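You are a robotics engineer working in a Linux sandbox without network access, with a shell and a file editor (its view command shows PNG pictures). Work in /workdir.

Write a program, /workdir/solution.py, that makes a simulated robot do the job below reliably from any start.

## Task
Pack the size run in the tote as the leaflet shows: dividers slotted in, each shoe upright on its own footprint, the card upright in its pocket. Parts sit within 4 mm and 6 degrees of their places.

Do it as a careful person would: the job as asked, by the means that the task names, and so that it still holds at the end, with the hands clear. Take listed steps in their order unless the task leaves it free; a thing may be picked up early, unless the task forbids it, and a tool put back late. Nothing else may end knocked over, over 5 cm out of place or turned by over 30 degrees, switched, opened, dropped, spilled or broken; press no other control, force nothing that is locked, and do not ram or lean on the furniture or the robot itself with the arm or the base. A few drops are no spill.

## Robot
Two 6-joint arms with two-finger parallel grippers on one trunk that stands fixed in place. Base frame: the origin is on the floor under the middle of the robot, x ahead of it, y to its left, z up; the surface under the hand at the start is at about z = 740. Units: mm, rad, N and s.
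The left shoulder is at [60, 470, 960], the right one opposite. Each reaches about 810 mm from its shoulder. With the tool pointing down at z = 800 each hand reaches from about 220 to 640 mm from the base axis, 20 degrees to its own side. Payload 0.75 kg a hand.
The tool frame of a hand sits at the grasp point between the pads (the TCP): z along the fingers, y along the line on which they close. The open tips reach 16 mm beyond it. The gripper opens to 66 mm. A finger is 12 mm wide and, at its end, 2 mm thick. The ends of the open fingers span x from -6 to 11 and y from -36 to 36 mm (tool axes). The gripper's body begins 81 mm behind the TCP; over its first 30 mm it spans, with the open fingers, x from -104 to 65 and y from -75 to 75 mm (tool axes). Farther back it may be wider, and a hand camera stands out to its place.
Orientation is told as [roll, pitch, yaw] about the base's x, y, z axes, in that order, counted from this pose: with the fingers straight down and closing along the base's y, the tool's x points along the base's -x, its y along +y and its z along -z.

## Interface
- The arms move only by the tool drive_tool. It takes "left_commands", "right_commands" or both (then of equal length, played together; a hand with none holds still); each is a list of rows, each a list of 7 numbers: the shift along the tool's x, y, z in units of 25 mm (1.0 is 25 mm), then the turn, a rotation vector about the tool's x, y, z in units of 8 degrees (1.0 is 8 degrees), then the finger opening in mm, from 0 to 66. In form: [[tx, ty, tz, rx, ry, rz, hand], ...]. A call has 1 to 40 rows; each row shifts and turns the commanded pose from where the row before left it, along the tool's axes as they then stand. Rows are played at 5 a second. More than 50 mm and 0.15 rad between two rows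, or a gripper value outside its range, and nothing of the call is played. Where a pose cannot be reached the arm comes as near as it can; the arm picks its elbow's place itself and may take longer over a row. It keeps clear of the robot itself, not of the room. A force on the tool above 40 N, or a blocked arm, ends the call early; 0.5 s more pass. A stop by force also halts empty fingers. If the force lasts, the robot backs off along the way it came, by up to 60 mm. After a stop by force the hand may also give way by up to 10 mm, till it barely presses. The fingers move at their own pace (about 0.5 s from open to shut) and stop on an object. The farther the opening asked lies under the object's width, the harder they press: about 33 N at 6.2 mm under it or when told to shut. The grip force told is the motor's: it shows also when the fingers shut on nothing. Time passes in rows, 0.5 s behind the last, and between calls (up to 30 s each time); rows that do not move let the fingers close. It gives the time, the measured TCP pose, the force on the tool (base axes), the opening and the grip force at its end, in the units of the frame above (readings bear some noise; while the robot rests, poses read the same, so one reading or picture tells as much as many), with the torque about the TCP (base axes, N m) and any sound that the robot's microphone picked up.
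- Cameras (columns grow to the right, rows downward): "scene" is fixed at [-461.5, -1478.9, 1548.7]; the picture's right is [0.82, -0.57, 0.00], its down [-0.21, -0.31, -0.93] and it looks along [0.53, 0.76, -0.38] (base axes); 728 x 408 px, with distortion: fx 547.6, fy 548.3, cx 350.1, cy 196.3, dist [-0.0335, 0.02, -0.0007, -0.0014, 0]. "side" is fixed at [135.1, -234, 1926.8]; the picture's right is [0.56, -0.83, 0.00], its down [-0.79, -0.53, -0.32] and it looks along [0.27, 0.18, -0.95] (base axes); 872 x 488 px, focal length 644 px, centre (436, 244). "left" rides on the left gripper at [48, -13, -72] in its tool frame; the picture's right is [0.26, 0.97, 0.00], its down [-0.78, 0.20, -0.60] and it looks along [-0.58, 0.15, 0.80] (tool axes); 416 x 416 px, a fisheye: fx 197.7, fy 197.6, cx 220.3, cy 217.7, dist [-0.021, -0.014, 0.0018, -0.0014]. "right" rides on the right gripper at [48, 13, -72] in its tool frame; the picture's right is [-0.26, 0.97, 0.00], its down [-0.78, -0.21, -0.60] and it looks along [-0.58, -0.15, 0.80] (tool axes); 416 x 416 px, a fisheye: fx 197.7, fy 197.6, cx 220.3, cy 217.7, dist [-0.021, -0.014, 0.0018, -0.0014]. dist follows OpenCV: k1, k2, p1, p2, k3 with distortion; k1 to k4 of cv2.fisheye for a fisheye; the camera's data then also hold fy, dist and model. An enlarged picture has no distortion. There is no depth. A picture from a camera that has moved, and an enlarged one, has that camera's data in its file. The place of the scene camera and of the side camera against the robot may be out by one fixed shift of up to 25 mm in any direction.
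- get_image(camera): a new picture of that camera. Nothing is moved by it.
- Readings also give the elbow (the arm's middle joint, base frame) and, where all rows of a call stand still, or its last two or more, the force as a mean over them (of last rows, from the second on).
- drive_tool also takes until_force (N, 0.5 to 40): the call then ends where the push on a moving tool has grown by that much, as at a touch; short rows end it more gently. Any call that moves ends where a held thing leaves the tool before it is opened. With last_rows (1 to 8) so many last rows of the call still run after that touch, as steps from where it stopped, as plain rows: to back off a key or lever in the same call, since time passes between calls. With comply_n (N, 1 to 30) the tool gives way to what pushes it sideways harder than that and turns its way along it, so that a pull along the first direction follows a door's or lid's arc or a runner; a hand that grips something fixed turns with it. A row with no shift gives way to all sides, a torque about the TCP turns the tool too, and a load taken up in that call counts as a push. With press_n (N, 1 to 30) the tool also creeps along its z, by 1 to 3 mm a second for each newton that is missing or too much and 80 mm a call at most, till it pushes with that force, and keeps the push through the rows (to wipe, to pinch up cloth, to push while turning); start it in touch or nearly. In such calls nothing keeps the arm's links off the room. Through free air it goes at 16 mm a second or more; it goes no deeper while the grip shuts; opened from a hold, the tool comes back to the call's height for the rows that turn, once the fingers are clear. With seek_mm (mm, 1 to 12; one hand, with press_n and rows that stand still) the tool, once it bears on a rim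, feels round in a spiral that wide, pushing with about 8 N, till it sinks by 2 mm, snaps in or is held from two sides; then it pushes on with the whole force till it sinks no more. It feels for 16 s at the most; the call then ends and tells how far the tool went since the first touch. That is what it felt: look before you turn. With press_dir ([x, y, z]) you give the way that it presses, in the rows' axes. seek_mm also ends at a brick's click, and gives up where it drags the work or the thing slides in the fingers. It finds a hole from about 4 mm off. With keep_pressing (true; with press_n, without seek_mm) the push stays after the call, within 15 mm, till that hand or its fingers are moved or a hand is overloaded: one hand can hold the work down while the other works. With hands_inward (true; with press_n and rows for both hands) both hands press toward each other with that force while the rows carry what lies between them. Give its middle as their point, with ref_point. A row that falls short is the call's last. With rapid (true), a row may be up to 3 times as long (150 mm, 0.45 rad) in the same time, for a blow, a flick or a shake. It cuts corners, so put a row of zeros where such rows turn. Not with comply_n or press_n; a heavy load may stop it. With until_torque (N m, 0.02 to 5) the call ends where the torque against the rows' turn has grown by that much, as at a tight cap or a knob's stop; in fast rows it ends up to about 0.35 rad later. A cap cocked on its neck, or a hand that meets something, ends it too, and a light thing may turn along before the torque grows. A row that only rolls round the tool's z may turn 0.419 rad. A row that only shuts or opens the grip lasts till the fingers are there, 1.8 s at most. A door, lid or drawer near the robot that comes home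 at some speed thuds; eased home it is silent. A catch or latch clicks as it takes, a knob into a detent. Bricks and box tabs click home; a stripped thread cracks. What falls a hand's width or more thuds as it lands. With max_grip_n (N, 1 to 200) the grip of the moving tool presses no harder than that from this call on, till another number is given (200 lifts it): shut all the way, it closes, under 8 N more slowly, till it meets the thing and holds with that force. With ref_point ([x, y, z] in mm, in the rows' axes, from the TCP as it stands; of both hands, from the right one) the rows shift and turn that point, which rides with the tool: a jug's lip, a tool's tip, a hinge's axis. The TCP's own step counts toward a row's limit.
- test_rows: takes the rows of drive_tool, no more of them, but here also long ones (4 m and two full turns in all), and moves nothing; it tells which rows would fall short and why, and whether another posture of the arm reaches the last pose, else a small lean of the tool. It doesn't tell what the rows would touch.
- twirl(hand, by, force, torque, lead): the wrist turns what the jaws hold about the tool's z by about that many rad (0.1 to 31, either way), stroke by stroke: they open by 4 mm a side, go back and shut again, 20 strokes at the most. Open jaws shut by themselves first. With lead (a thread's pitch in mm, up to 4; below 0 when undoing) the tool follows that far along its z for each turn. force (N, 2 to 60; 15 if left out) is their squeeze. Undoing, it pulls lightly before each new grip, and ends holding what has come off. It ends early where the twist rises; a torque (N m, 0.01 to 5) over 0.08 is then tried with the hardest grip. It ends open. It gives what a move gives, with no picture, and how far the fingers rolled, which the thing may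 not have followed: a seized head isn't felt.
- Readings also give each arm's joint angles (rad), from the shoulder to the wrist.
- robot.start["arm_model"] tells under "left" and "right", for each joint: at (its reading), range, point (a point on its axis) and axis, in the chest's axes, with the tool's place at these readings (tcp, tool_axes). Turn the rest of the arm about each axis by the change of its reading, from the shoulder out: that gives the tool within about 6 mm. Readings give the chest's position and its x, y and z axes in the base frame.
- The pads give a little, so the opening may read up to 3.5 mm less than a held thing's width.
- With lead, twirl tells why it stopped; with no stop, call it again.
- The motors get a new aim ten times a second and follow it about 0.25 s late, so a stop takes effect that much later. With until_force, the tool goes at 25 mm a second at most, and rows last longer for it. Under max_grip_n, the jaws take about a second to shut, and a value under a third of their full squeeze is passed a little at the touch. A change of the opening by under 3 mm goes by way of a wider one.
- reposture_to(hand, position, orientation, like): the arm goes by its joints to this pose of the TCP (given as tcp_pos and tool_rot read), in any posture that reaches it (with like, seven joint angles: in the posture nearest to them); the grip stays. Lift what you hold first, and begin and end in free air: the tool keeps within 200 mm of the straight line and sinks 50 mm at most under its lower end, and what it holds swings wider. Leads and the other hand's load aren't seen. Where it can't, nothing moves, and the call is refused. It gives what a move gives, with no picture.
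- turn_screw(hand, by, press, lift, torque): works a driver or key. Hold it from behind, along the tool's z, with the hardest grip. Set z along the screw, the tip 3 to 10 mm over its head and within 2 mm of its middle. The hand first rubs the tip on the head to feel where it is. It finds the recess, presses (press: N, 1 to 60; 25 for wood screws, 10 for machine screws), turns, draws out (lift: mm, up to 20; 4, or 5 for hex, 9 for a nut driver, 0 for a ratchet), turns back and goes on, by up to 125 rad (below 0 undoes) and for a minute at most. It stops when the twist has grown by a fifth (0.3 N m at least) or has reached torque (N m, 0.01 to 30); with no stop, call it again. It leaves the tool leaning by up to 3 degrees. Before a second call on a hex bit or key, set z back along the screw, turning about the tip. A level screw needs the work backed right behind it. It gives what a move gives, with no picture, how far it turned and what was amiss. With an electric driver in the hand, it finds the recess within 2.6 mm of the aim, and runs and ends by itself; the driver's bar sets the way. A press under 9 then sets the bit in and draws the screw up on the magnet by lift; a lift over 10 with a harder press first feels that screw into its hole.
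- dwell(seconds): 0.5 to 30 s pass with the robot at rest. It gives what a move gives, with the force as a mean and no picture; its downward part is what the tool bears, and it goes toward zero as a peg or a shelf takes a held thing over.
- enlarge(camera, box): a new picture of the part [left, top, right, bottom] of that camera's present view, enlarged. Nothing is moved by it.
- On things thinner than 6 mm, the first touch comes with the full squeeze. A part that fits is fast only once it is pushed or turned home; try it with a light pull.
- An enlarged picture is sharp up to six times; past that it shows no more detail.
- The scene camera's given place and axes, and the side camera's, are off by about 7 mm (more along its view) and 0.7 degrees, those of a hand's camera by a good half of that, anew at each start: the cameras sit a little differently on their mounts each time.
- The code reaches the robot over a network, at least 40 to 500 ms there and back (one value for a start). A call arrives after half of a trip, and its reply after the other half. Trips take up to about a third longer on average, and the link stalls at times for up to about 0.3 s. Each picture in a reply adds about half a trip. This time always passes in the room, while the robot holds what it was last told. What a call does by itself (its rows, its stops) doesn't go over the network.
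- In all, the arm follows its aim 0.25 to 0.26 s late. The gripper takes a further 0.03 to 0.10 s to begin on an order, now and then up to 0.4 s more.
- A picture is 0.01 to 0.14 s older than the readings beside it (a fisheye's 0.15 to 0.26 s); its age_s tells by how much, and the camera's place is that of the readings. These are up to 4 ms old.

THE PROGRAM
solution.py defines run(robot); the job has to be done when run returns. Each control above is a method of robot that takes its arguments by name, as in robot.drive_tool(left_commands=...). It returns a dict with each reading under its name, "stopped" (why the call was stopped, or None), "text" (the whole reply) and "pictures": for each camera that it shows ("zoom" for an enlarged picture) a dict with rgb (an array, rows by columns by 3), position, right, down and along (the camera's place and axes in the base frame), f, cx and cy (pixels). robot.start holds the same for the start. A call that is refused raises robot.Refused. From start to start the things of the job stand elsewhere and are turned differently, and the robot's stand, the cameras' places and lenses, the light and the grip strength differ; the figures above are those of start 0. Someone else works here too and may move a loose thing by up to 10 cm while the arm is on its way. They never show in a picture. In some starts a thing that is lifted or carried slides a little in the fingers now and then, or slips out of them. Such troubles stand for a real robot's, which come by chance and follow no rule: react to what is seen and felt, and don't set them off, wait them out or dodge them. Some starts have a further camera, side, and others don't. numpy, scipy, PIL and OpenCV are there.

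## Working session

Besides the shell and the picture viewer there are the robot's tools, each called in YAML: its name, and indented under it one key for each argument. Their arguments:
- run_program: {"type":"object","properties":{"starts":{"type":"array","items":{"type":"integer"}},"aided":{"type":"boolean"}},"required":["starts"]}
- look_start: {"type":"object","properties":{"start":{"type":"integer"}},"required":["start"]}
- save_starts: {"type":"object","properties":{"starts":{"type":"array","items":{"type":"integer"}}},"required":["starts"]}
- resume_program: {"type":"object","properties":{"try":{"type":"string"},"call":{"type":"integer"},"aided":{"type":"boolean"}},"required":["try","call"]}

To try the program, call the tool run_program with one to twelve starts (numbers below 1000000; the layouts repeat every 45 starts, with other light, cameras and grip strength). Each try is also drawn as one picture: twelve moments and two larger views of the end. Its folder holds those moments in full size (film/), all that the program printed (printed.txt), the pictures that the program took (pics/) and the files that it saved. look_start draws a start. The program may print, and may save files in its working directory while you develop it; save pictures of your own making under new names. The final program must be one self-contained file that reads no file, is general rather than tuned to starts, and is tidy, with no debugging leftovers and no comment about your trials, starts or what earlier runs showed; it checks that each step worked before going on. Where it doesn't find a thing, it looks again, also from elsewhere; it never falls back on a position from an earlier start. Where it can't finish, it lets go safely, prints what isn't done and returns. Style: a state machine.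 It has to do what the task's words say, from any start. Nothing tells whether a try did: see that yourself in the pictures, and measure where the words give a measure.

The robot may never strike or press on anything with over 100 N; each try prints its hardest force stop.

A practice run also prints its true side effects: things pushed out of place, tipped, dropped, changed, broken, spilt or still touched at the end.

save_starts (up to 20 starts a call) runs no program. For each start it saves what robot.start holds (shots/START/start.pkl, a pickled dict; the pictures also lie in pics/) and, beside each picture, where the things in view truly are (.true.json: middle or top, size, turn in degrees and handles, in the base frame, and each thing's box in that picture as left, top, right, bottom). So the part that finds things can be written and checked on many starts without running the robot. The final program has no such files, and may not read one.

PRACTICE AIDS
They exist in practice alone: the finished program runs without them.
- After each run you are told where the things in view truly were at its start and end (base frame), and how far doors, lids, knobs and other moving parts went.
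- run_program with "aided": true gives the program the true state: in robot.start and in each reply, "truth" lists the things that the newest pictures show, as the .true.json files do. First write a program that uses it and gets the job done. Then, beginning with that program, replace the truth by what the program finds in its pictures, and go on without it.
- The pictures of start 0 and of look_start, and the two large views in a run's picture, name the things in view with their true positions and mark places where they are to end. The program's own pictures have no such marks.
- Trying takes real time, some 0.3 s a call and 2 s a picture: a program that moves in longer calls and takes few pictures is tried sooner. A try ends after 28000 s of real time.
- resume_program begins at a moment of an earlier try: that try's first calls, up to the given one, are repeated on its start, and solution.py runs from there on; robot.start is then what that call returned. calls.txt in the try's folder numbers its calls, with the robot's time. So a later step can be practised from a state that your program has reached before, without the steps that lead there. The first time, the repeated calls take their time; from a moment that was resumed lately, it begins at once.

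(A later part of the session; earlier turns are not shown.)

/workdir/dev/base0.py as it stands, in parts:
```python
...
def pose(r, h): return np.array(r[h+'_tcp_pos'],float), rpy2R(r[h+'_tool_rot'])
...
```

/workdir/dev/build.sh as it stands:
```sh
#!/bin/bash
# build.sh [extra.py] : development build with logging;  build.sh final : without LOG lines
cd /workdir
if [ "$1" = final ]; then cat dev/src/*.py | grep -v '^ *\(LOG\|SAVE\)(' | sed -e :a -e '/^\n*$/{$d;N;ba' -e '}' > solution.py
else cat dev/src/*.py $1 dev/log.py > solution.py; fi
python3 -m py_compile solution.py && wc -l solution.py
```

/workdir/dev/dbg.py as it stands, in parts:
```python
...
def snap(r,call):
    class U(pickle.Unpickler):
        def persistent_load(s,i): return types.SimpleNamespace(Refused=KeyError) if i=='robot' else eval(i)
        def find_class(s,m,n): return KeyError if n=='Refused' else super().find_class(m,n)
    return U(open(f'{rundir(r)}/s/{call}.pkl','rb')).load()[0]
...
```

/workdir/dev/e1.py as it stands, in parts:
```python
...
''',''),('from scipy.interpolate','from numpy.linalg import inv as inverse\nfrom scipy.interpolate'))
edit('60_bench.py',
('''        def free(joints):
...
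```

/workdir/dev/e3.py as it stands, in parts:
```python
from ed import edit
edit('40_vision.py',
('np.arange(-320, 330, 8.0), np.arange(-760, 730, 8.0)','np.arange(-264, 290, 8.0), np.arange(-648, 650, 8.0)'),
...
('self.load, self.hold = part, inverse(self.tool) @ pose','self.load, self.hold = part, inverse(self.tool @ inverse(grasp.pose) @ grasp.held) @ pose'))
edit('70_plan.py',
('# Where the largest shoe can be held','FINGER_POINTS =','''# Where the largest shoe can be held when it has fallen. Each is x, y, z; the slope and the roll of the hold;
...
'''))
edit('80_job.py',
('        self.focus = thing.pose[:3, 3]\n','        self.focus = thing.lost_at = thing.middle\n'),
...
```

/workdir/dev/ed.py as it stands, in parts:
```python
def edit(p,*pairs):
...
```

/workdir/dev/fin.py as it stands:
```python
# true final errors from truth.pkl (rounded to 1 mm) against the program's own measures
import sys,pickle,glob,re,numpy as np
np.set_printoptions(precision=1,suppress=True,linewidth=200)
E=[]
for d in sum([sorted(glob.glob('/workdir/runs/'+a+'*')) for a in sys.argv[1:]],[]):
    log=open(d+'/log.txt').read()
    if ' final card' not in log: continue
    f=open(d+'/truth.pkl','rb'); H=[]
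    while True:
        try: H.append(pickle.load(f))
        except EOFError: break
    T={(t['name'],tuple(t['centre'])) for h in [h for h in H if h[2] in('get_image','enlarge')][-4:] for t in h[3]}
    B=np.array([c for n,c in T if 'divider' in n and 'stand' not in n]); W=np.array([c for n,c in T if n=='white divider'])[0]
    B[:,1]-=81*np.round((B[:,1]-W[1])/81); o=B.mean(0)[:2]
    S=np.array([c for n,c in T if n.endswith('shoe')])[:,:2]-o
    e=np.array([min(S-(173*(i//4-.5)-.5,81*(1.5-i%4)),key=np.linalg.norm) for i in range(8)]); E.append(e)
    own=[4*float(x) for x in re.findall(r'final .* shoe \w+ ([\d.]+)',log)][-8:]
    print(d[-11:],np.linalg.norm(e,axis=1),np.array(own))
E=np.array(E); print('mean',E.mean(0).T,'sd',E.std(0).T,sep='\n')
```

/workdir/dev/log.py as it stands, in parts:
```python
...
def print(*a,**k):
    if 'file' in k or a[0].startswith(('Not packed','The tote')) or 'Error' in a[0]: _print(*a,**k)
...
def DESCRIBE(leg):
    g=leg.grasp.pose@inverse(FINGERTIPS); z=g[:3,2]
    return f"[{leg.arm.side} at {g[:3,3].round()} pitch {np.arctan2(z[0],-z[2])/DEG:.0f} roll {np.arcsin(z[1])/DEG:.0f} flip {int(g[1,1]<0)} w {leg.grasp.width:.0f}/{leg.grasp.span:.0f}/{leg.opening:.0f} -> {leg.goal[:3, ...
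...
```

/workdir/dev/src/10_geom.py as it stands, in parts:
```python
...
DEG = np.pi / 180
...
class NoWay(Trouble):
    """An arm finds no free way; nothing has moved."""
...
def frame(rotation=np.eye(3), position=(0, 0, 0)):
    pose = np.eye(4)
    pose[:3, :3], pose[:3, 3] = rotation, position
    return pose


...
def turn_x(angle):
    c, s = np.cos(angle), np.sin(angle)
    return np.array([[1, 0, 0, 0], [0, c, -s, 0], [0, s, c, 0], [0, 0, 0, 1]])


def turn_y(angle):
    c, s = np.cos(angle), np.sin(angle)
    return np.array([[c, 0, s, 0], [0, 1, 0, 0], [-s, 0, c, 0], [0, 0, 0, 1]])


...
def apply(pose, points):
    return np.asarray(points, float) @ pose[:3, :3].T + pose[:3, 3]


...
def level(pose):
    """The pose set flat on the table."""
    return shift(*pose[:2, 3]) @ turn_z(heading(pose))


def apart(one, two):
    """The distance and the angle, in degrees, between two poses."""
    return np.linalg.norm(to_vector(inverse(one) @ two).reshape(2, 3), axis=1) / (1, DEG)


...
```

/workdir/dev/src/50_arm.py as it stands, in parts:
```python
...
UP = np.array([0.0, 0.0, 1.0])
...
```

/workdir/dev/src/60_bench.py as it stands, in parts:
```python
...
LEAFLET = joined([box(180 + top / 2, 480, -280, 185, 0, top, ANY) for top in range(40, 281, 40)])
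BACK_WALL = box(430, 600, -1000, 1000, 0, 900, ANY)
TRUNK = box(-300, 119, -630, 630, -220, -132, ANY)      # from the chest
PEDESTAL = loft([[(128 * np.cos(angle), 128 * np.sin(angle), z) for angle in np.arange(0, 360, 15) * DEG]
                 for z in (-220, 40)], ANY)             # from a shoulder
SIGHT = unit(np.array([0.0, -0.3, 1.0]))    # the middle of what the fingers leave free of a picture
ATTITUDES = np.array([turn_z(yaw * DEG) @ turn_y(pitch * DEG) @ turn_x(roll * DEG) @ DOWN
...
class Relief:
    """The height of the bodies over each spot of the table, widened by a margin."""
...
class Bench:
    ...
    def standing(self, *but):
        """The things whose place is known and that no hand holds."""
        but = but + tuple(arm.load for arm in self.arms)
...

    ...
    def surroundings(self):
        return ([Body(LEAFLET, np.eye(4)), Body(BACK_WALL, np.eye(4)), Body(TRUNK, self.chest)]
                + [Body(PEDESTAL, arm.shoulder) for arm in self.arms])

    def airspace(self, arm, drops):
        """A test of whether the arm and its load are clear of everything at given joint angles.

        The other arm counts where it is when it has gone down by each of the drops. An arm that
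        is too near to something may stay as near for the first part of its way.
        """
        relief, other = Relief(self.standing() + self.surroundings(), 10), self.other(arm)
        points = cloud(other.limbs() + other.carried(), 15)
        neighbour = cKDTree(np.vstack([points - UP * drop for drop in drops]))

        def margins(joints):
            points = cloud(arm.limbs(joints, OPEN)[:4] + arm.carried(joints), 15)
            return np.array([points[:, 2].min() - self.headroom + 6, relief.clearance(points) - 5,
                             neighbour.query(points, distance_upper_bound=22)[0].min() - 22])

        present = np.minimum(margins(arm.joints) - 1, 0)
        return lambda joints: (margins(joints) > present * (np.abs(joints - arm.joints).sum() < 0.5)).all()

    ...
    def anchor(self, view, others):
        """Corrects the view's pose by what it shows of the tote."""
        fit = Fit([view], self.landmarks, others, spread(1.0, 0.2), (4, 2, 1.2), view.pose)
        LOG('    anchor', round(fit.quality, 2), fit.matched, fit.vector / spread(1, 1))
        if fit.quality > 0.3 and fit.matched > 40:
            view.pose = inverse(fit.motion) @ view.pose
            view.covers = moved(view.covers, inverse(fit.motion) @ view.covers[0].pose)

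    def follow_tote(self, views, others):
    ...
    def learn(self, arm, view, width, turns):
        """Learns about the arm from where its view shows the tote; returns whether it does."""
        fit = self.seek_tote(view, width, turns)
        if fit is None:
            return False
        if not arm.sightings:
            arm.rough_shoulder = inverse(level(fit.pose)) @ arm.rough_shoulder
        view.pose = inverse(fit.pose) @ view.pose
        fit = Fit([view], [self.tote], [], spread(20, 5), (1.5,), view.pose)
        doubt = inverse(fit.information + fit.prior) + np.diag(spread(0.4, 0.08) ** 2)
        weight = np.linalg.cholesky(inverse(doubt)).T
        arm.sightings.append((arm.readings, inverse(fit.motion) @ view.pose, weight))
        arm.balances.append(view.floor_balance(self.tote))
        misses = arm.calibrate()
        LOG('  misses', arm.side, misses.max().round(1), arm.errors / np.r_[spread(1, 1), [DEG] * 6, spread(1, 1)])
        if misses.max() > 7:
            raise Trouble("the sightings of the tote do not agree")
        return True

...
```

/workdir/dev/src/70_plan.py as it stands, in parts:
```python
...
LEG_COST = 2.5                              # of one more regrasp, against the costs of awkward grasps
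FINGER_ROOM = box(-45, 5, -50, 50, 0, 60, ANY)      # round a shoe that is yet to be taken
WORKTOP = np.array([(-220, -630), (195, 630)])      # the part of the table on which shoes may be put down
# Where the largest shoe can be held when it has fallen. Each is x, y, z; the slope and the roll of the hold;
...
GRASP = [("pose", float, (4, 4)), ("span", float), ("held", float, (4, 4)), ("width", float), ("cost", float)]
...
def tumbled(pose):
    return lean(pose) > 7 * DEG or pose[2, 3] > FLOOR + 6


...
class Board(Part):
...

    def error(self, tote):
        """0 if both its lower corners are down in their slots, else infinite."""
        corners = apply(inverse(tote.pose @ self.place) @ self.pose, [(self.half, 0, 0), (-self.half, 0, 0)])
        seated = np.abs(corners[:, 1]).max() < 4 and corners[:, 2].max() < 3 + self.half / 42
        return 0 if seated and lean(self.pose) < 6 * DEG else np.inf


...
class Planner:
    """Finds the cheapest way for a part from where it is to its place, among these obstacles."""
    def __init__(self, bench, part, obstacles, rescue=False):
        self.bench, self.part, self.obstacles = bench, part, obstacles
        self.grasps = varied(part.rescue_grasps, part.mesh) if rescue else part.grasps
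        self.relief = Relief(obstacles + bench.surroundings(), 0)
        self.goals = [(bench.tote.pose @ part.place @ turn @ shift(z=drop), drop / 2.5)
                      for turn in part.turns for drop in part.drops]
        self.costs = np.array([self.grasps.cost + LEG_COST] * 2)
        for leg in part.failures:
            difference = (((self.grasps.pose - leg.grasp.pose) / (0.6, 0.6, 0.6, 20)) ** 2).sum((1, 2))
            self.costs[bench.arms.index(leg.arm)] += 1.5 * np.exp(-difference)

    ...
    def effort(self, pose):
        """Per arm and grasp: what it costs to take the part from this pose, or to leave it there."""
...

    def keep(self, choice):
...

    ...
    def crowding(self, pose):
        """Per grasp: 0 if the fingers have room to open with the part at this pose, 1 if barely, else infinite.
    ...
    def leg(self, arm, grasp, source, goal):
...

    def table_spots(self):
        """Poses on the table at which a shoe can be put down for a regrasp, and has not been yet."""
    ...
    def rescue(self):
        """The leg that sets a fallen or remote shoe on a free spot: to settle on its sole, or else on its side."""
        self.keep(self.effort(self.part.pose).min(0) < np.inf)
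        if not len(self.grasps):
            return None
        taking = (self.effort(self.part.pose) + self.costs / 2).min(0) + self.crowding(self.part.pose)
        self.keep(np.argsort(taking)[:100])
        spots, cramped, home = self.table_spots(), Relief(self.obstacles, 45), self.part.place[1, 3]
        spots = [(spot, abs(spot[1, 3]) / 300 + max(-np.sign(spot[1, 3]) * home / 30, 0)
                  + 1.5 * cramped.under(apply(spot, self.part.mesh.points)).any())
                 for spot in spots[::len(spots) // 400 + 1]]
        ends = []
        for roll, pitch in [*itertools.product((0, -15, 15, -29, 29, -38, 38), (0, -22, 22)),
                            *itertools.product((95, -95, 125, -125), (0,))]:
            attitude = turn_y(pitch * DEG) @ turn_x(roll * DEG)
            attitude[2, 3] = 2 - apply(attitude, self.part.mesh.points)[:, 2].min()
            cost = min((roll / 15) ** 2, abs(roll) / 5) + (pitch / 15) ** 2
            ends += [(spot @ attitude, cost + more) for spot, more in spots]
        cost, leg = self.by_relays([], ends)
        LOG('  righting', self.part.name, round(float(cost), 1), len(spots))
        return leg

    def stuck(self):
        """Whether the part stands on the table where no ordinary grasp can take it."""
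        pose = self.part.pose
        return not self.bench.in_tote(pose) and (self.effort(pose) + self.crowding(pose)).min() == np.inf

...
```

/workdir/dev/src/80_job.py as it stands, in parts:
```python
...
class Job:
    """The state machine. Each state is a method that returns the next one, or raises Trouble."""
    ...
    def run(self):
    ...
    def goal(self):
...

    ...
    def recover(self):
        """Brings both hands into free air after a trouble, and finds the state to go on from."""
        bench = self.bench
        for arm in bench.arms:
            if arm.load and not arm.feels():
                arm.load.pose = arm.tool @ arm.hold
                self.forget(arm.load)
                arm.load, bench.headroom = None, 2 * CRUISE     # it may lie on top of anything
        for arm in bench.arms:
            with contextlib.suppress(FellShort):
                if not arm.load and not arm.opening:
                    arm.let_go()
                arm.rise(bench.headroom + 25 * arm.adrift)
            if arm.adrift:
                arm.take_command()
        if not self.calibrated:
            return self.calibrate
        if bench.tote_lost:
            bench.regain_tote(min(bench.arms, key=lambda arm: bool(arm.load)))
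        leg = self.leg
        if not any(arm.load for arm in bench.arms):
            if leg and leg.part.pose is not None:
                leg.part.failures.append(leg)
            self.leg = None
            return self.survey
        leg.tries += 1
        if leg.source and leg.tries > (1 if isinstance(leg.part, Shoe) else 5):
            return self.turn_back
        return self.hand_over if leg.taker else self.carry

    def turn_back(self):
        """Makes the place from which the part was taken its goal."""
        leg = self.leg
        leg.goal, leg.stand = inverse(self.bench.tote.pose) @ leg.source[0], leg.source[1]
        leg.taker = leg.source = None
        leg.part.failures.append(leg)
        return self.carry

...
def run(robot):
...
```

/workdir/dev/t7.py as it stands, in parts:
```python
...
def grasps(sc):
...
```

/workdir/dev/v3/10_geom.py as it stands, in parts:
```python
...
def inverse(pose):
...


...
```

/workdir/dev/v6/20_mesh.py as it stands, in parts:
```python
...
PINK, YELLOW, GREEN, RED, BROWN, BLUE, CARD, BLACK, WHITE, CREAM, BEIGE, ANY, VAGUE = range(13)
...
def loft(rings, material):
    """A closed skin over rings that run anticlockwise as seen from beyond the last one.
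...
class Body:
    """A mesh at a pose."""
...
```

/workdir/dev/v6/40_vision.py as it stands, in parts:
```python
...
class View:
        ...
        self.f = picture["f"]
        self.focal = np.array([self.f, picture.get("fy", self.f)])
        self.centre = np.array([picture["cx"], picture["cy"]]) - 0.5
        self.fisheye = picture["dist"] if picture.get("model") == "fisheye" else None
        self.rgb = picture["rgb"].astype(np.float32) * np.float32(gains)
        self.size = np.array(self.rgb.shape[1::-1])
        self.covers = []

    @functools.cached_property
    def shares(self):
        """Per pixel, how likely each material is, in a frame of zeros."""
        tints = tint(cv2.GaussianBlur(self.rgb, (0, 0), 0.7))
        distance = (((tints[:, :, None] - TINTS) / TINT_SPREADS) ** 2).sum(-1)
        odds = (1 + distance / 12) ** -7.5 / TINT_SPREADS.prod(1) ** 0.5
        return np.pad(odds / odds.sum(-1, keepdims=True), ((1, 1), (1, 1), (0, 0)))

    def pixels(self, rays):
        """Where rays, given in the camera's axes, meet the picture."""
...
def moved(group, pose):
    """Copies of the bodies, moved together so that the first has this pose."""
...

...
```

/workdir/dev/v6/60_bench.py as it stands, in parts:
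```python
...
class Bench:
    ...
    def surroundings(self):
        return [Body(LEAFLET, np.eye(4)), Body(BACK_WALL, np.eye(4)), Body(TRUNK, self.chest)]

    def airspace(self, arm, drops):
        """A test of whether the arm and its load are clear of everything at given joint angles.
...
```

```bash
cd /workdir/dev; python3 - <<'E'
from ed import edit
edit('60_bench.py',
('PEDESTAL = ','SIGHT =',''),
('''        return ([Body(LEAFLET''','''    def airspace''','''        return [Body(LEAFLET, np.eye(4)), Body(BACK_WALL, np.eye(4)), Body(TRUNK, self.chest)]

'''),
('''            view.pose = inverse(fit.motion) @ view.pose
            view.covers = moved(view.covers, inverse(fit.motion) @ view.covers[0].pose)
''','''            view.correct(inverse(fit.motion))
'''),
('''        view.pose = inverse(fit.pose) @ view.pose
''','''        view.correct(inverse(fit.pose))
'''))
edit('40_vision.py',('''    @functools.cached_property
    def shares''','''    def correct(self, motion):
        """Moves the camera, and with it the limbs that cover parts of the picture."""
        self.pose, self.covers = motion @ self.pose, [Body(limb.mesh, motion @ limb.pose) for limb in self.covers]

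    @functools.cached_property
    def shares'''))
edit('70_plan.py',
('''WORKTOP =''','''PEDESTAL = loft([[(128 * np.cos(angle), 128 * np.sin(angle), z) for angle in np.arange(0, 360, 15) * DEG]
                 for z in (-220, -20)], ANY)        # under a shoulder; the robot keeps its hands out of it
WORKTOP ='''),
('''        self.relief = Relief(obstacles + bench.surroundings(), 0)
''','''        self.relief = Relief(obstacles + bench.surroundings() + [Body(PEDESTAL, arm.shoulder) for arm in bench.arms], 0)
'''),
('''    def stuck(self):''','''    def refuge(self, leg):
        """A new goal for the shoe that the leg's arm holds: a free spot on which it comes down the same way up."""
        self.keep((self.grasps.pose == leg.grasp.pose).all((1, 2)))
        attitude = inverse(level(leg.goal)) @ leg.goal if tumbled(leg.goal) else np.eye(4)
        poses = [spot @ attitude for spot in self.table_spots()]
        costs = [(self.effort(pose) + self.crowding(pose))[self.bench.arms.index(leg.arm), 0]
                 - apart(pose, self.part.stops[-1])[0] / 100 for pose in poses]
        return inverse(self.bench.tote.pose) @ poses[np.argmin(costs)]

    def stuck(self):'''))
E
```

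```text
(no output)
```

```bash
cd /workdir/dev; python3 - <<'E'
from ed import edit
edit('70_plan.py',
('''        self.relief = Relief(obstacles + bench.surroundings() + [Body(PEDESTAL, arm.shoulder) for arm in bench.arms], 0)
''','''        pedestals = [Body(PEDESTAL, arm.shoulder) for arm in bench.arms]
        self.relief = Relief(obstacles + bench.surroundings() + pedestals, 0)
'''),
('''            attitude = turn_y(pitch * DEG) @ turn_x(roll * DEG)
            attitude[2, 3] = 2 - apply(attitude, self.part.mesh.points)[:, 2].min()
''','''            attitude = self.part.touching_down(turn_y(pitch * DEG) @ turn_x(roll * DEG))
'''),
('''    def error(self, tote):
        """How far it is from its place''','''    def touching_down(self, pose):
        """The pose in which the shoe, turned like this one, all but touches the table at the origin."""
        return frame(pose[:3, :3], UP * (2 - (self.mesh.points @ pose[2, :3]).min()))

    def error(self, tote):
        """How far it is from its place'''),
('    def refuge(self, leg):','    def stuck(self):','''    def refuge(self, leg):
        """A free spot, away from the shoe's stops, on which the leg's arm can put it down as at the leg's goal."""
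        def cost(pose):
            effort = (self.effort(pose) + self.crowding(pose))[self.bench.arms.index(leg.arm), 0]
            return effort + sum(apart(pose, stop)[0] < 100 for stop in self.part.stops) * LEG_COST

        self.grasps, self.costs = np.rec.array([leg.grasp], GRASP), np.zeros((2, 1))
        return min((spot @ self.part.touching_down(leg.goal) for spot in self.table_spots()), key=cost)

'''))
edit('80_job.py',
('''        if leg.source and leg.tries > (1 if isinstance(leg.part, Shoe) else 5):
            return self.turn_back
''','''        if leg.tries % 2 == 0 and (isinstance(leg.part, Shoe) or leg.source and leg.tries > 5):
            return self.turn_back
'''),
('''        """Makes the place from which the part was taken its goal."""
''','''        leg.taker = leg.source = None''','''        """Gives the leg a new goal: the place from which the part was taken, or else a free spot on the table."""
        bench, leg = self.bench, self.leg
        leg.part.stops.append(self.goal)
        goal, leg.stand = leg.source or (Planner(bench, leg.part, bench.standing()).refuge(leg), None)
        leg.goal = inverse(bench.tote.pose) @ goal
'''))
E
./build.sh; export OMP_NUM_THREADS=1; python3 t43.py 039_start131 842; python3 t43.py 039_start100 648;  python3 t43.py 039_start124 500;  python3 t43.py 039_start41 773; python3 t43.py 039_start41 952
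cat > t44.py <<'E'
from dry import *
job=snap(sys.argv[1],int(sys.argv[2])); b=job.bench
for a in b.arms: a.robot=types.SimpleNamespace(Refused=KeyError)
n=[int(sys.argv[3])]; _h=Job.hover
def hover(s):
    print('hover',DESCRIBE(s.leg)); n[0]-=1
    if n[0]>=0: raise NoWay('test')
    _h(s)
    if n[0]<-2: raise SystemExit
Job.hover=hover; Job.begin=lambda s:s.plan
job.run()
E
python3 t44.py 039_start131 842 5;  python3 t44.py 039_start41 773 5
```

```text
2234 solution.py
fine plan 0 right green shoe [left at [-19.  -0.  43.] pitch 45 roll 0 flip 1 w 45/47/66 -> [-119.  415.   -0.] [180.   0.   0.] ]
fine plan 0 left green shoe [right at [-19.   0.  50.] pitch 30 roll 4 flip 0 w 45/45/66 -> [ 86. 122.   4.] [0. 0. 0.] ]
fine plan 0 left yellow shoe [left at [-18.   0.  42.] pitch 0 roll 0 flip 0 w 43/43/64 -> [-87. -40.   4.] [-0.  0.  0.] ]
fine plan 0 left red shoe [right at [-20.   0.  49.] pitch 25 roll 0 flip 0 w 48/48/66 -> [ 86. -40.   4.] [-0.  0.  0.] ]
fine plan 0 card [left at [ 0.  0. 50.] pitch 0 roll 0 flip 0 w 2/2/22 -> [-177.    0.   30.] [-90.   0.   0.] ]
hover [left at [-19.  -0.  43.] pitch 45 roll 0 flip 1 w 45/47/66 -> [-119.  415.   -0.] [180.   0.   0.] ]
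carry: test
hover [left at [-19.  -0.  43.] pitch 45 roll 0 flip 1 w 45/47/66 -> [-119.  415.   -0.] [180.   0.   0.] ]
carry: test
turn_back: mismatch between the number of fields and the number of arrays
hover [left at [-19.  -0.  43.] pitch 45 roll 0 flip 1 w 45/47/66 -> [-119.  415.   -0.] [180.   0.   0.] ]
carry: test
turn_back: mismatch between the number of fields and the number of arrays
hover [left at [-19.  -0.  43.] pitch 45 roll 0 flip 1 w 45/47/66 -> [-119.  415.   -0.] [180.   0.   0.] ]
carry: test
turn_back: mismatch between the number of fields and the number of arrays
hover [left at [-19.  -0.  43.] pitch 45 roll 0 flip 1 w 45/47/66 -> [-119.  415.   -0.] [180.   0.   0.] ]
carry: test
turn_back: mismatch between the number of fields and the number of arrays
hover [left at [-19.  -0.  43.] pitch 45 roll 0 flip 1 w 45/47/66 -> [-119.  415.   -0.] [180.   0.   0.] ]
hover [left at [-19.   0.  46.] pitch 5 roll 0 flip 1 w 45/45/66 -> [86. 40.  4.] [0. 0. 0.] ]
hover [right at [-20.   0.  49.] pitch 25 roll 0 flip 0 w 48/48/66 -> [ 86. -40.   4.] [0. 0. 0.] ]
hover [right at [-20.   0.  49.] pitch 25 roll 0 flip 0 w 48/48/66 -> [ 86. -40.   4.] [-0.  0.  0.] ]
carry: test
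hover [right at [-20.   0.  49.] pitch 25 roll 0 flip 0 w 48/48/66 -> [ 86. -40.   4.] [-0.  0.  0.] ]
carry: test
hover [right at [-20.   0.  49.] pitch 25 roll 0 flip 0 w 48/48/66 -> [ -70. -482.   -0.] [31.  0.  0.] ]
carry: test
hover [right at [-20.   0.  49.] pitch 25 roll 0 flip 0 w 48/48/66 -> [ -70. -482.   -0.] [31.  0.  0.] ]
carry: test
turn_back: mismatch between the number of fields and the number of arrays
hover [right at [-20.   0.  49.] pitch 25 roll 0 flip 0 w 48/48/66 -> [ -70. -482.   -0.] [31.  0.  0.] ]
carry: test
turn_back: mismatch between the number of fields and the number of arrays
hover [right at [-20.   0.  49.] pitch 25 roll 0 flip 0 w 48/48/66 -> [ -70. -482.   -0.] [31.  0.  0.] ]
hover [right at [-20.   0.  49.] pitch 25 roll 0 flip 0 w 48/48/66 -> [ 86. -40.   4.] [-0.  0.  0.] ]
hover [left at [-20.   0.  49.] pitch 40 roll 0 flip 0 w 48/48/66 -> [ -89. -255.    0.] [-60.   0.   0.] ]
```

```bash
cd /workdir/dev; python3 - <<'E'
from ed import edit
edit('70_plan.py',('np.rec.array([leg.grasp], GRASP)','np.rec.array([tuple(leg.grasp)], GRASP)'))
E
./build.sh; export OMP_NUM_THREADS=1; python3 t44.py 039_start131 842 5 &  python3 t44.py 039_start41 773 5 > /tmp/o2; wait; cat /tmp/o2; (timeout 3000 python3 dry.py s 2 1 $(seq 0 2 43) > /tmp/d1.txt 2>&1 &); (timeout 3000 python3 dry.py s 2 1 $(seq 1 2 43) > /tmp/d2.txt 2>&1 &)
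```

```text
2234 solution.py
hover [left at [-19.  -0.  43.] pitch 45 roll 0 flip 1 w 45/47/66 -> [-119.  415.   -0.] [180.   0.   0.] ]
carry: test
hover [left at [-19.  -0.  43.] pitch 45 roll 0 flip 1 w 45/47/66 -> [-119.  415.   -0.] [180.   0.   0.] ]
carry: test
hover [left at [-19.  -0.  43.] pitch 45 roll 0 flip 1 w 45/47/66 -> [  1. 395.  -0.] [180.   0.   0.] ]
carry: test
hover [left at [-19.  -0.  43.] pitch 45 roll 0 flip 1 w 45/47/66 -> [  1. 395.  -0.] [180.   0.   0.] ]
carry: test
hover [left at [-19.  -0.  43.] pitch 45 roll 0 flip 1 w 45/47/66 -> [  1. 555.  -0.] [60.  0.  0.] ]
carry: test
hover [left at [-19.  -0.  43.] pitch 45 roll 0 flip 1 w 45/47/66 -> [  1. 555.  -0.] [60.  0.  0.] ]
hover [left at [-19.   0.  46.] pitch 5 roll 0 flip 0 w 45/45/66 -> [86. 40.  4.] [0. 0. 0.] ]
hover [right at [-20.   0.  49.] pitch 25 roll 0 flip 0 w 48/48/66 -> [ 86. -40.   4.] [0. 0. 0.] ]
hover [right at [-20.   0.  49.] pitch 25 roll 0 flip 0 w 48/48/66 -> [ 86. -40.   4.] [-0.  0.  0.] ]
carry: test
hover [right at [-20.   0.  49.] pitch 25 roll 0 flip 0 w 48/48/66 -> [ 86. -40.   4.] [-0.  0.  0.] ]
carry: test
hover [right at [-20.   0.  49.] pitch 25 roll 0 flip 0 w 48/48/66 -> [ -70. -482.   -0.] [31.  0.  0.] ]
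carry: test
hover [right at [-20.   0.  49.] pitch 25 roll 0 flip 0 w 48/48/66 -> [ -70. -482.   -0.] [31.  0.  0.] ]
carry: test
hover [right at [-20.   0.  49.] pitch 25 roll 0 flip 0 w 48/48/66 -> [  91. -495.   -0.] [121.   0.   0.] ]
carry: test
hover [right at [-20.   0.  49.] pitch 25 roll 0 flip 0 w 48/48/66 -> [  91. -495.   -0.] [121.   0.   0.] ]
hover [right at [-20.   0.  53.] pitch 30 roll 0 flip 1 w 48/48/66 -> [ 86. -40.   4.] [-0.  0.  0.] ]
hover [left at [-20.   0.  49.] pitch 40 roll 0 flip 0 w 48/48/66 -> [ -89. -255.    0.] [-60.   0.   0.] ]
```

```bash
cd /workdir/dev; python3 fin.py 039 2>&1 | tail -40; sed -n 186,410p src/40_vision.py
```

```text
39_start100 [0.6 1.5 0.9 1.3 0.9 0.6 0.6 0.6] [1.4 1.4 1.2 0.9 0.9 0.6 0.9 0.8]
39_start112 [1.1 1.1 1.9 1.3 0.8 0.8 2.3 0.4] [1.  0.5 0.5 1.4 1.4 0.6 1.5 0.7]
39_start115 [0.8 1.  0.2 0.8 1.2 1.6 1.  1.2] [1.8 0.9 1.3 0.9 1.8 2.3 0.7 1.7]
39_start124 [0.6 0.9 2.  2.  1.3 0.9 2.7 1.5] [0.2 1.3 1.7 1.8 0.9 1.  2.2 0.7]
39_start127 [3.2 2.5 1.2 2.4 3.5 3.1 2.9 2. ] [0.4 1.  0.7 1.1 2.  2.3 1.8 0.4]
39_start128 [1.8 0.6 0.6 0.6 1.7 1.7 1.5 0.9] [2.9 0.9 1.2 1.2 1.  2.4 1.4 1.8]
39_start130 [1.1 2.5 2.1 2.5 0.5 0.5 2.5 0.5] [0.8 1.2 0.9 1.5 0.8 0.7 2.1 1.6]
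39_start132 [1.3 1.5 1.3 0.8 0.4 0.8 1.5 0.8] [0.6 1.7 1.5 1.2 1.3 1.  1.9 0.9]
039_start41 [1.6 0.2 1.2 1.  1.6 0.8 1.2 0.2] [1.4 1.  1.2 1.6 2.  1.  1.3 0.9]
mean
[[ 0.2  0.6  0.5 -0.   0.2  0.6 -0.  -0.1]
 [ 0.3  0.3  0.4  0.3 -0.5  0.1 -0.2 -0.1]]
sd
[[1.3 0.8 0.8 1.2 1.2 1.  0.8 0.7]
 [0.7 1.1 1.  0.9 0.9 0.7 1.8 0.8]]
        red, blue, _ = np.exp(1.06 * (TINTS[BLUE] - seen))
        return self.gains * np.array([red, 1, blue])


class Fit:
    """Moves a rigid group of bodies till their borders lie on those in the views.

    The pose is that of the first body. sigma tells how well it is known beforehand, along the
    axes of pivot; reaches are the search widths in pixels of a hand camera, pass by pass.
    """

    def __init__(self, views, group, others, sigma, reaches=(8, 4, 2, 1.5), pivot=None):
        self.pivot = group[0].pose if pivot is None else pivot
        self.vector, self.prior = np.zeros(6), np.diag(1 / sigma ** 2)
        others = [other for other in others if not any(other is body for body in group)]
        for reach in reaches:
            copies = [Body(body.mesh, self.motion @ body.pose) for body in group]
            self.expected = 0
            marks = [self.measure(view, body, copies + others, reach) for view in views for body in copies]
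            self.solve(*(np.concatenate(column) for column in zip(*marks)))
        self.pose = self.motion @ group[0].pose
        self.quality = self.matched / max(self.expected, 1)

    @property
    def motion(self):
        return self.pivot @ from_vector(self.vector) @ inverse(self.pivot)

    def measure(self, view, body, scene, reach):
        """Border points in the pivot's frame, each with the plane on which it was seen."""
        points, across, behind, ahead = view.outline(body, scene)
        self.expected += len(points)
        reach = np.ceil(reach * max(1.0, view.f / 200))
        if len(points):
            offset, found = view.find_borders(points, across, behind, ahead, reach)
            points, across = points[found], (across - unit(points) * offset[:, None] / view.f)[found]
        normals = across @ view.pose[:3, :3].T * view.f / np.linalg.norm(points, axis=1, keepdims=True)
        points = apply(inverse(self.motion @ self.pivot) @ view.pose, points)
        return (points, normals, normals @ view.pose[:3, 3], np.full(len(points), reach),
                np.full(len(points), max(1.0, view.f / 200) ** 0.5))

    def solve(self, points, normals, heights, reach, noise):
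        crowding = 1 + len(points) / 60
        for softness in (1.0, 0.5, 0.35, 0.25, 0.25, 0.25):
            pose = self.pivot @ from_vector(self.vector)
            miss = (apply(pose, points) * normals).sum(1) - heights
            slope = np.c_[normals @ self.pivot[:3, :3], np.cross(points, normals @ pose[:3, :3])]
            weight = 1 / (1 + (miss / (softness * reach)) ** 2) ** 2 / (0.3 * noise) ** 2 / crowding
            self.information = slope.T @ (slope * weight[:, None])
            pull = slope.T @ (miss * weight) + self.prior @ self.vector
            self.vector = self.vector - np.linalg.solve(self.information + self.prior, pull)
        self.matched = int((np.abs(miss) < 1.2 * noise).sum())
        self.closeness = np.exp(-0.5 * (miss / (0.5 * noise)) ** 2).sum() / max(self.expected, 1)


def refine(views, group, others, sigma, pivot=None):
    """The best Fit, searching more and more widely till the group fits well."""
    fits = []
    for reaches in ((2.5, 1.5, 1.2), (5, 3, 1.5, 1.2), (10, 7, 4, 2, 1.2)):
        fits.append(Fit(views, group, others, sigma, reaches, pivot))
        if fits[-1].quality > 0.85:
            break
    return max(fits, key=lambda fit: fit.closeness)


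def likeness(view, group, others, offsets):
    """How well the colours in the view suit the group when it is shifted by each of the offsets."""
    corners = np.vstack([view.local(body) for body in group])
    middle = unit(unit(corners).mean(0))
    axes = np.linalg.svd(unit(corners) - np.outer(unit(corners) @ middle, middle), full_matrices=False)[2][:2]
    angles = np.arctan2(corners @ axes.T, (corners @ middle)[:, None])
    margin = 0.12 * np.ptp(angles, axis=0).max()
    spans = np.tan(np.clip(np.linspace(angles.min(0) - margin, angles.max(0) + margin, 22), -1.3, 1.3))
    rays = unit(middle + np.array(list(itertools.product(*spans.T))) @ axes)
    depth, material, owner = cast(view.pose, rays, group + others)
    own = (owner >= 0) & (owner < len(group)) & (material < ANY)
    if not own.any():
        return np.zeros(len(offsets))
    main = material[own].min()
    keep = own | ((material != main) & (material != VAGUE))
    points = (rays * np.where(own, depth, np.median(depth[own]))[:, None])[keep]
    points = (points + (offsets @ view.pose[:3, :3])[:, None]).astype(np.float32)
    shares = view.share(points, np.where(own, material, main)[keep])
    return shares @ np.where(own, 1, -1)[keep] / own.sum()


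def moved(group, pose):
    """Copies of the bodies, moved together so that the first has this pose."""
    return [Body(body.mesh, pose @ inverse(group[0].pose) @ body.pose) for body in group]


def move(group, pose):
    for body, copy in zip(group, moved(group, pose)):
        body.pose = copy.pose


def distinct(results, count, angle):
    """Of (score, pose) pairs, the best poses that are turned by at least this angle against each other."""
    best = []
    for _, pose in sorted(results, key=lambda result: -result[0]):
        if len(best) < count and all(apart(pose, other)[1] > angle for other in best):
            best.append(pose)
    return best


def search(views, group, others, poses, width, steps):
    """Slides the group about each of the poses, by up to width; yields the best score and pose for each."""
    offsets = lattice(np.linspace(-width, width, steps), [0])
    for pose in poses:
        scores = sum(likeness(view, moved(group, pose), others, offsets) for view in views)
        yield scores.max(), shift(*offsets[scores.argmax()]) @ pose


def unexplained(views, material, known, blur, heights):
    """Spots at these heights where the material shows though no known body accounts for it, best first."""
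    grid = np.stack(np.meshgrid(np.arange(-264, 290, 8.0), np.arange(-648, 650, 8.0), heights), -1)
    total, count = np.zeros(grid.shape[:3]), np.zeros(grid.shape[:3])
    for view in views:
        rays = unit(apply(inverse(view.pose), grid))
        open_to_view = view.shows(rays)
        open_to_view[open_to_view] = cast(view.pose, rays[open_to_view], view.covers)[2] < 0
        shown = open_to_view & (view.share(rays, material) > 0.5)
        shown[shown] = cast(view.pose, rays[shown], known)[1] != material
        weight = open_to_view * (rays @ view.pose[2, :3]) ** 4
        total, count = total + shown * weight, count + weight
    score = cv2.GaussianBlur(total / (count + 0.1), (0, 0), blur / 8).reshape(total.shape)
    peaks = (score == cv2.dilate(score.max(2), np.ones((9, 9)))[..., None]) & (score > 0.12)
    return grid[peaks][np.argsort(-score[peaks])]


def best_views(views, spot, count):
    """The views that show most of the space round this spot, and most steeply."""
    def worth(view):
        rays = unit(apply(inverse(view.pose), spot + lattice((-60, 0, 60), [0])))
        return (view.shows(rays) & (cast(view.pose, rays, view.covers)[2] < 0)) @ (rays @ view.pose[2, :3]) ** 2
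    return sorted(filter(worth, views), key=worth, reverse=True)[:count]


def taken(body, known):
    """Whether a known body of the same kind already accounts for this one."""
    return any(np.array_equal(other.mesh.materials, body.mesh.materials)
               and np.linalg.norm(other.middle - body.middle) < 35 for other in known)


def find(views, group, known, material):
    """Searches the table for the group, which stands upright. Returns a Fit or None."""
    size = np.ptp(np.vstack([body.points for body in group]), axis=0).max()
    for spot in unexplained(views, material, known, size / 9, [30])[:4]:
        near = best_views(views, spot, 2)
        poses = [shift(*spot[:2]) @ turn_z(yaw * DEG) for yaw in range(0, 360, 15)]
        fits = []
        for pose in distinct(search(near, group, known, poses, 49, 15), 4, 40):
            turned = [pose @ turn_z(yaw * DEG) for yaw in (-10, -5, 0, 5, 10)]
            start = moved(group, distinct(search(near, group, known, turned, 12, 7), 1, 0)[0])
            fits += [Fit([view], start, known, ON_TABLE, (6, 4, 2.5, 1.5), shift(*pose[:3, 3])) for view in near]
        fit = max(fits, key=lambda fit: fit.closeness * fit.matched / (fit.matched + 25))
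        LOG('find', material, spot, [(round(f.quality, 2), round(float(f.closeness), 2)) for f in fits], fit.matched, fit.pose[:3, 3], round(heading(fit.pose) / DEG, 1), views=near, bodies=moved(group, fit.pose), others=known)
        if fit.quality > 0.45 and fit.matched > 15 and not taken(moved(group, fit.pose)[0], known):
            return fit
    return None


class Novelty:
    """A small picture round a spot: how much better each material suits the view than what is known to be there."""

    HALF, PITCH = 48, 3.5

    def __init__(self, view, spot, known):
        towards = apply(inverse(view.pose), spot)
        along = unit(towards)
        right = unit(np.cross((0, 1, 0), along))
        axes = np.c_[right, np.cross(along, right), along]
        self.pose, self.f = view.pose @ frame(axes), np.linalg.norm(towards) / self.PITCH
        rays = unit(lattice(range(-self.HALF, self.HALF + 1), [self.f]))
        depth, material, _ = cast(self.pose, rays, known + view.covers)
        shares = view.share(rays @ axes.T, slice(None))
        expected = np.where(material < ANY, shares[np.arange(len(rays)), material % ANY], shares[:, BROWN:].sum(1))
        gains = (shares - np.maximum(expected, 0.3)[:, None]) * view.shows(rays @ axes.T)[:, None]
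        gains = np.pad(gains, ((0, 0), (0, 2)))
        size = (2 * self.HALF + 1,) * 2
        self.gains = cv2.GaussianBlur(np.float32(gains).reshape(*size, -1), (0, 0), 0.8)
        self.depth, self.rays = (depth * rays[:, 2]).reshape(size), rays.reshape(*size, 3)

    def scores(self, body, offsets, stride):
        """The gain over the body's visible surface, with the body shifted by each of the offsets."""
        rays = self.rays[::stride, ::stride].reshape(-1, 3)
        depth, material, owner = cast(self.pose, rays, [body])
        points = np.float32(rays[owner == 0] * depth[owner == 0, None])
        x, y, z = points.T[:, None] + np.float32(offsets @ self.pose[:3, :3]).T[..., None]
        i, j = (np.clip(across / z * np.float32(self.f) + (self.HALF + 0.5), 0, 2 * self.HALF).astype(int)
                for across in (x, y))
        return (self.gains[i, j, material[owner == 0]] * (z < self.depth[i, j]) * (points[:, 2] / z) ** 2).sum(1)


def find_fallen(views, mesh, known, spot):
    """Searches round the spot for a body in any attitude, in views from different sides. Returns the best Fit."""
    spot, middle = np.r_[spot[:2], 65], shift(z=-0.4 * mesh.points[:, 2].max())
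    novelties = [Novelty(view, spot, known) for view in views]

    def slid(poses, offsets, stride):
        for pose in poses:
            scores = sum(novelty.scores(Body(mesh, pose @ middle), offsets, stride) for novelty in novelties)
            yield scores.max(), shift(*offsets[scores.argmax()]) @ pose

    poses = [shift(*spot) @ turn_z(yaw * DEG) @ turn_y(pitch * DEG) @ turn_x(roll * DEG)
             for yaw in range(0, 360, 24) for pitch in (-54, -27, 0, 27, 54) for roll in range(0, 360, 36)]
    results = []
    for pose in distinct(slid(poses, lattice(range(-60, 61, 12), range(-45, 46, 15)), 3), 10, 45):
        for step in (14, 9, 5):
            turned = [pose @ from_vector(np.r_[0, 0, 0, turn] * DEG) for turn in lattice((-step, 0, step))]
            score, pose = max(slid(turned, lattice(np.linspace(-step, step, 5)), 2), key=lambda result: result[0])
        results.append((score, pose))
    fits = [Fit(views, [Body(mesh, pose @ middle)], known, spread(8, 8), (5, 3, 2, 1.5), pose)
            for pose in distinct(results, 4, 15)]
    fit = max(fits, key=lambda fit: fit.closeness * fit.matched / (fit.matched + 100))
    LOG('fallen', spot, sorted(int(r[0]) for r in results)[::-1], [(round(f.quality, 2), round(float(f.closeness), 2)) for f in fits], fit.matched, fit.pose[:3, 3], Rotation.from_matrix(fit.pose[:3, :3]).as_euler('ZYX', True), views=views, bodies=[Body(mesh, fit.pose)], others=known)
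    return refine(views, [Body(mesh, fit.pose)], known, spread(4, 4))
```

```bash
sleep 570; cat /tmp/d1.txt /tmp/d2.txt | cut -c1-200
```

```text
0 2 legs 18 97s  
2 2 legs 15 61s  
4 2 legs 19 69s  {'WARN joint limit right [ 0.73 -0.18  2.76 -1.63  0.21  1.93]': 1}
6 2 legs 20 83s  
8 2 legs 18 97s  
10 2 legs 15 51s  
12 2 legs 20 72s  
1 2 legs 22 85s  
3 2 legs 20 144s  
5 2 legs 19 71s  
7 2 legs 18 82s  
9 2 legs 16 60s  
```

```bash
sleep 575; cat /tmp/d1.txt /tmp/d2.txt | grep -v 's  $' | cut -c1-200
```

```text
4 2 legs 19 69s  {'WARN joint limit right [ 0.73 -0.18  2.76 -1.63  0.21  1.93]': 1}
11 2 legs 22 136s  {'TROUBLE the right arm finds no free way': 2}
```

```bash
sleep 575; cat /tmp/d1.txt /tmp/d2.txt | grep -v 's  $' | cut -c1-200; cat /tmp/d1.txt /tmp/d2.txt | wc -l
```

```text
4 2 legs 19 69s  {'WARN joint limit right [ 0.73 -0.18  2.76 -1.63  0.21  1.93]': 1}
11 2 legs 22 136s  {'TROUBLE the right arm finds no free way': 2}
42
```

```bash
sleep 100; cat /tmp/d1.txt /tmp/d2.txt | grep -v 's  $' | cut -c1-200; cat /tmp/d1.txt /tmp/d2.txt | wc -l; pkill -f dry.py; cd /workdir; dev/build.sh; df -h /workdir | tail -1; du -sh runs
```

```text
4 2 legs 19 69s  {'WARN joint limit right [ 0.73 -0.18  2.76 -1.63  0.21  1.93]': 1}
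11 2 legs 22 136s  {'TROUBLE the right arm finds no free way': 2}
44
2234 solution.py
/dev/vda        252G   30G   53G  36% /
27G	runs
```

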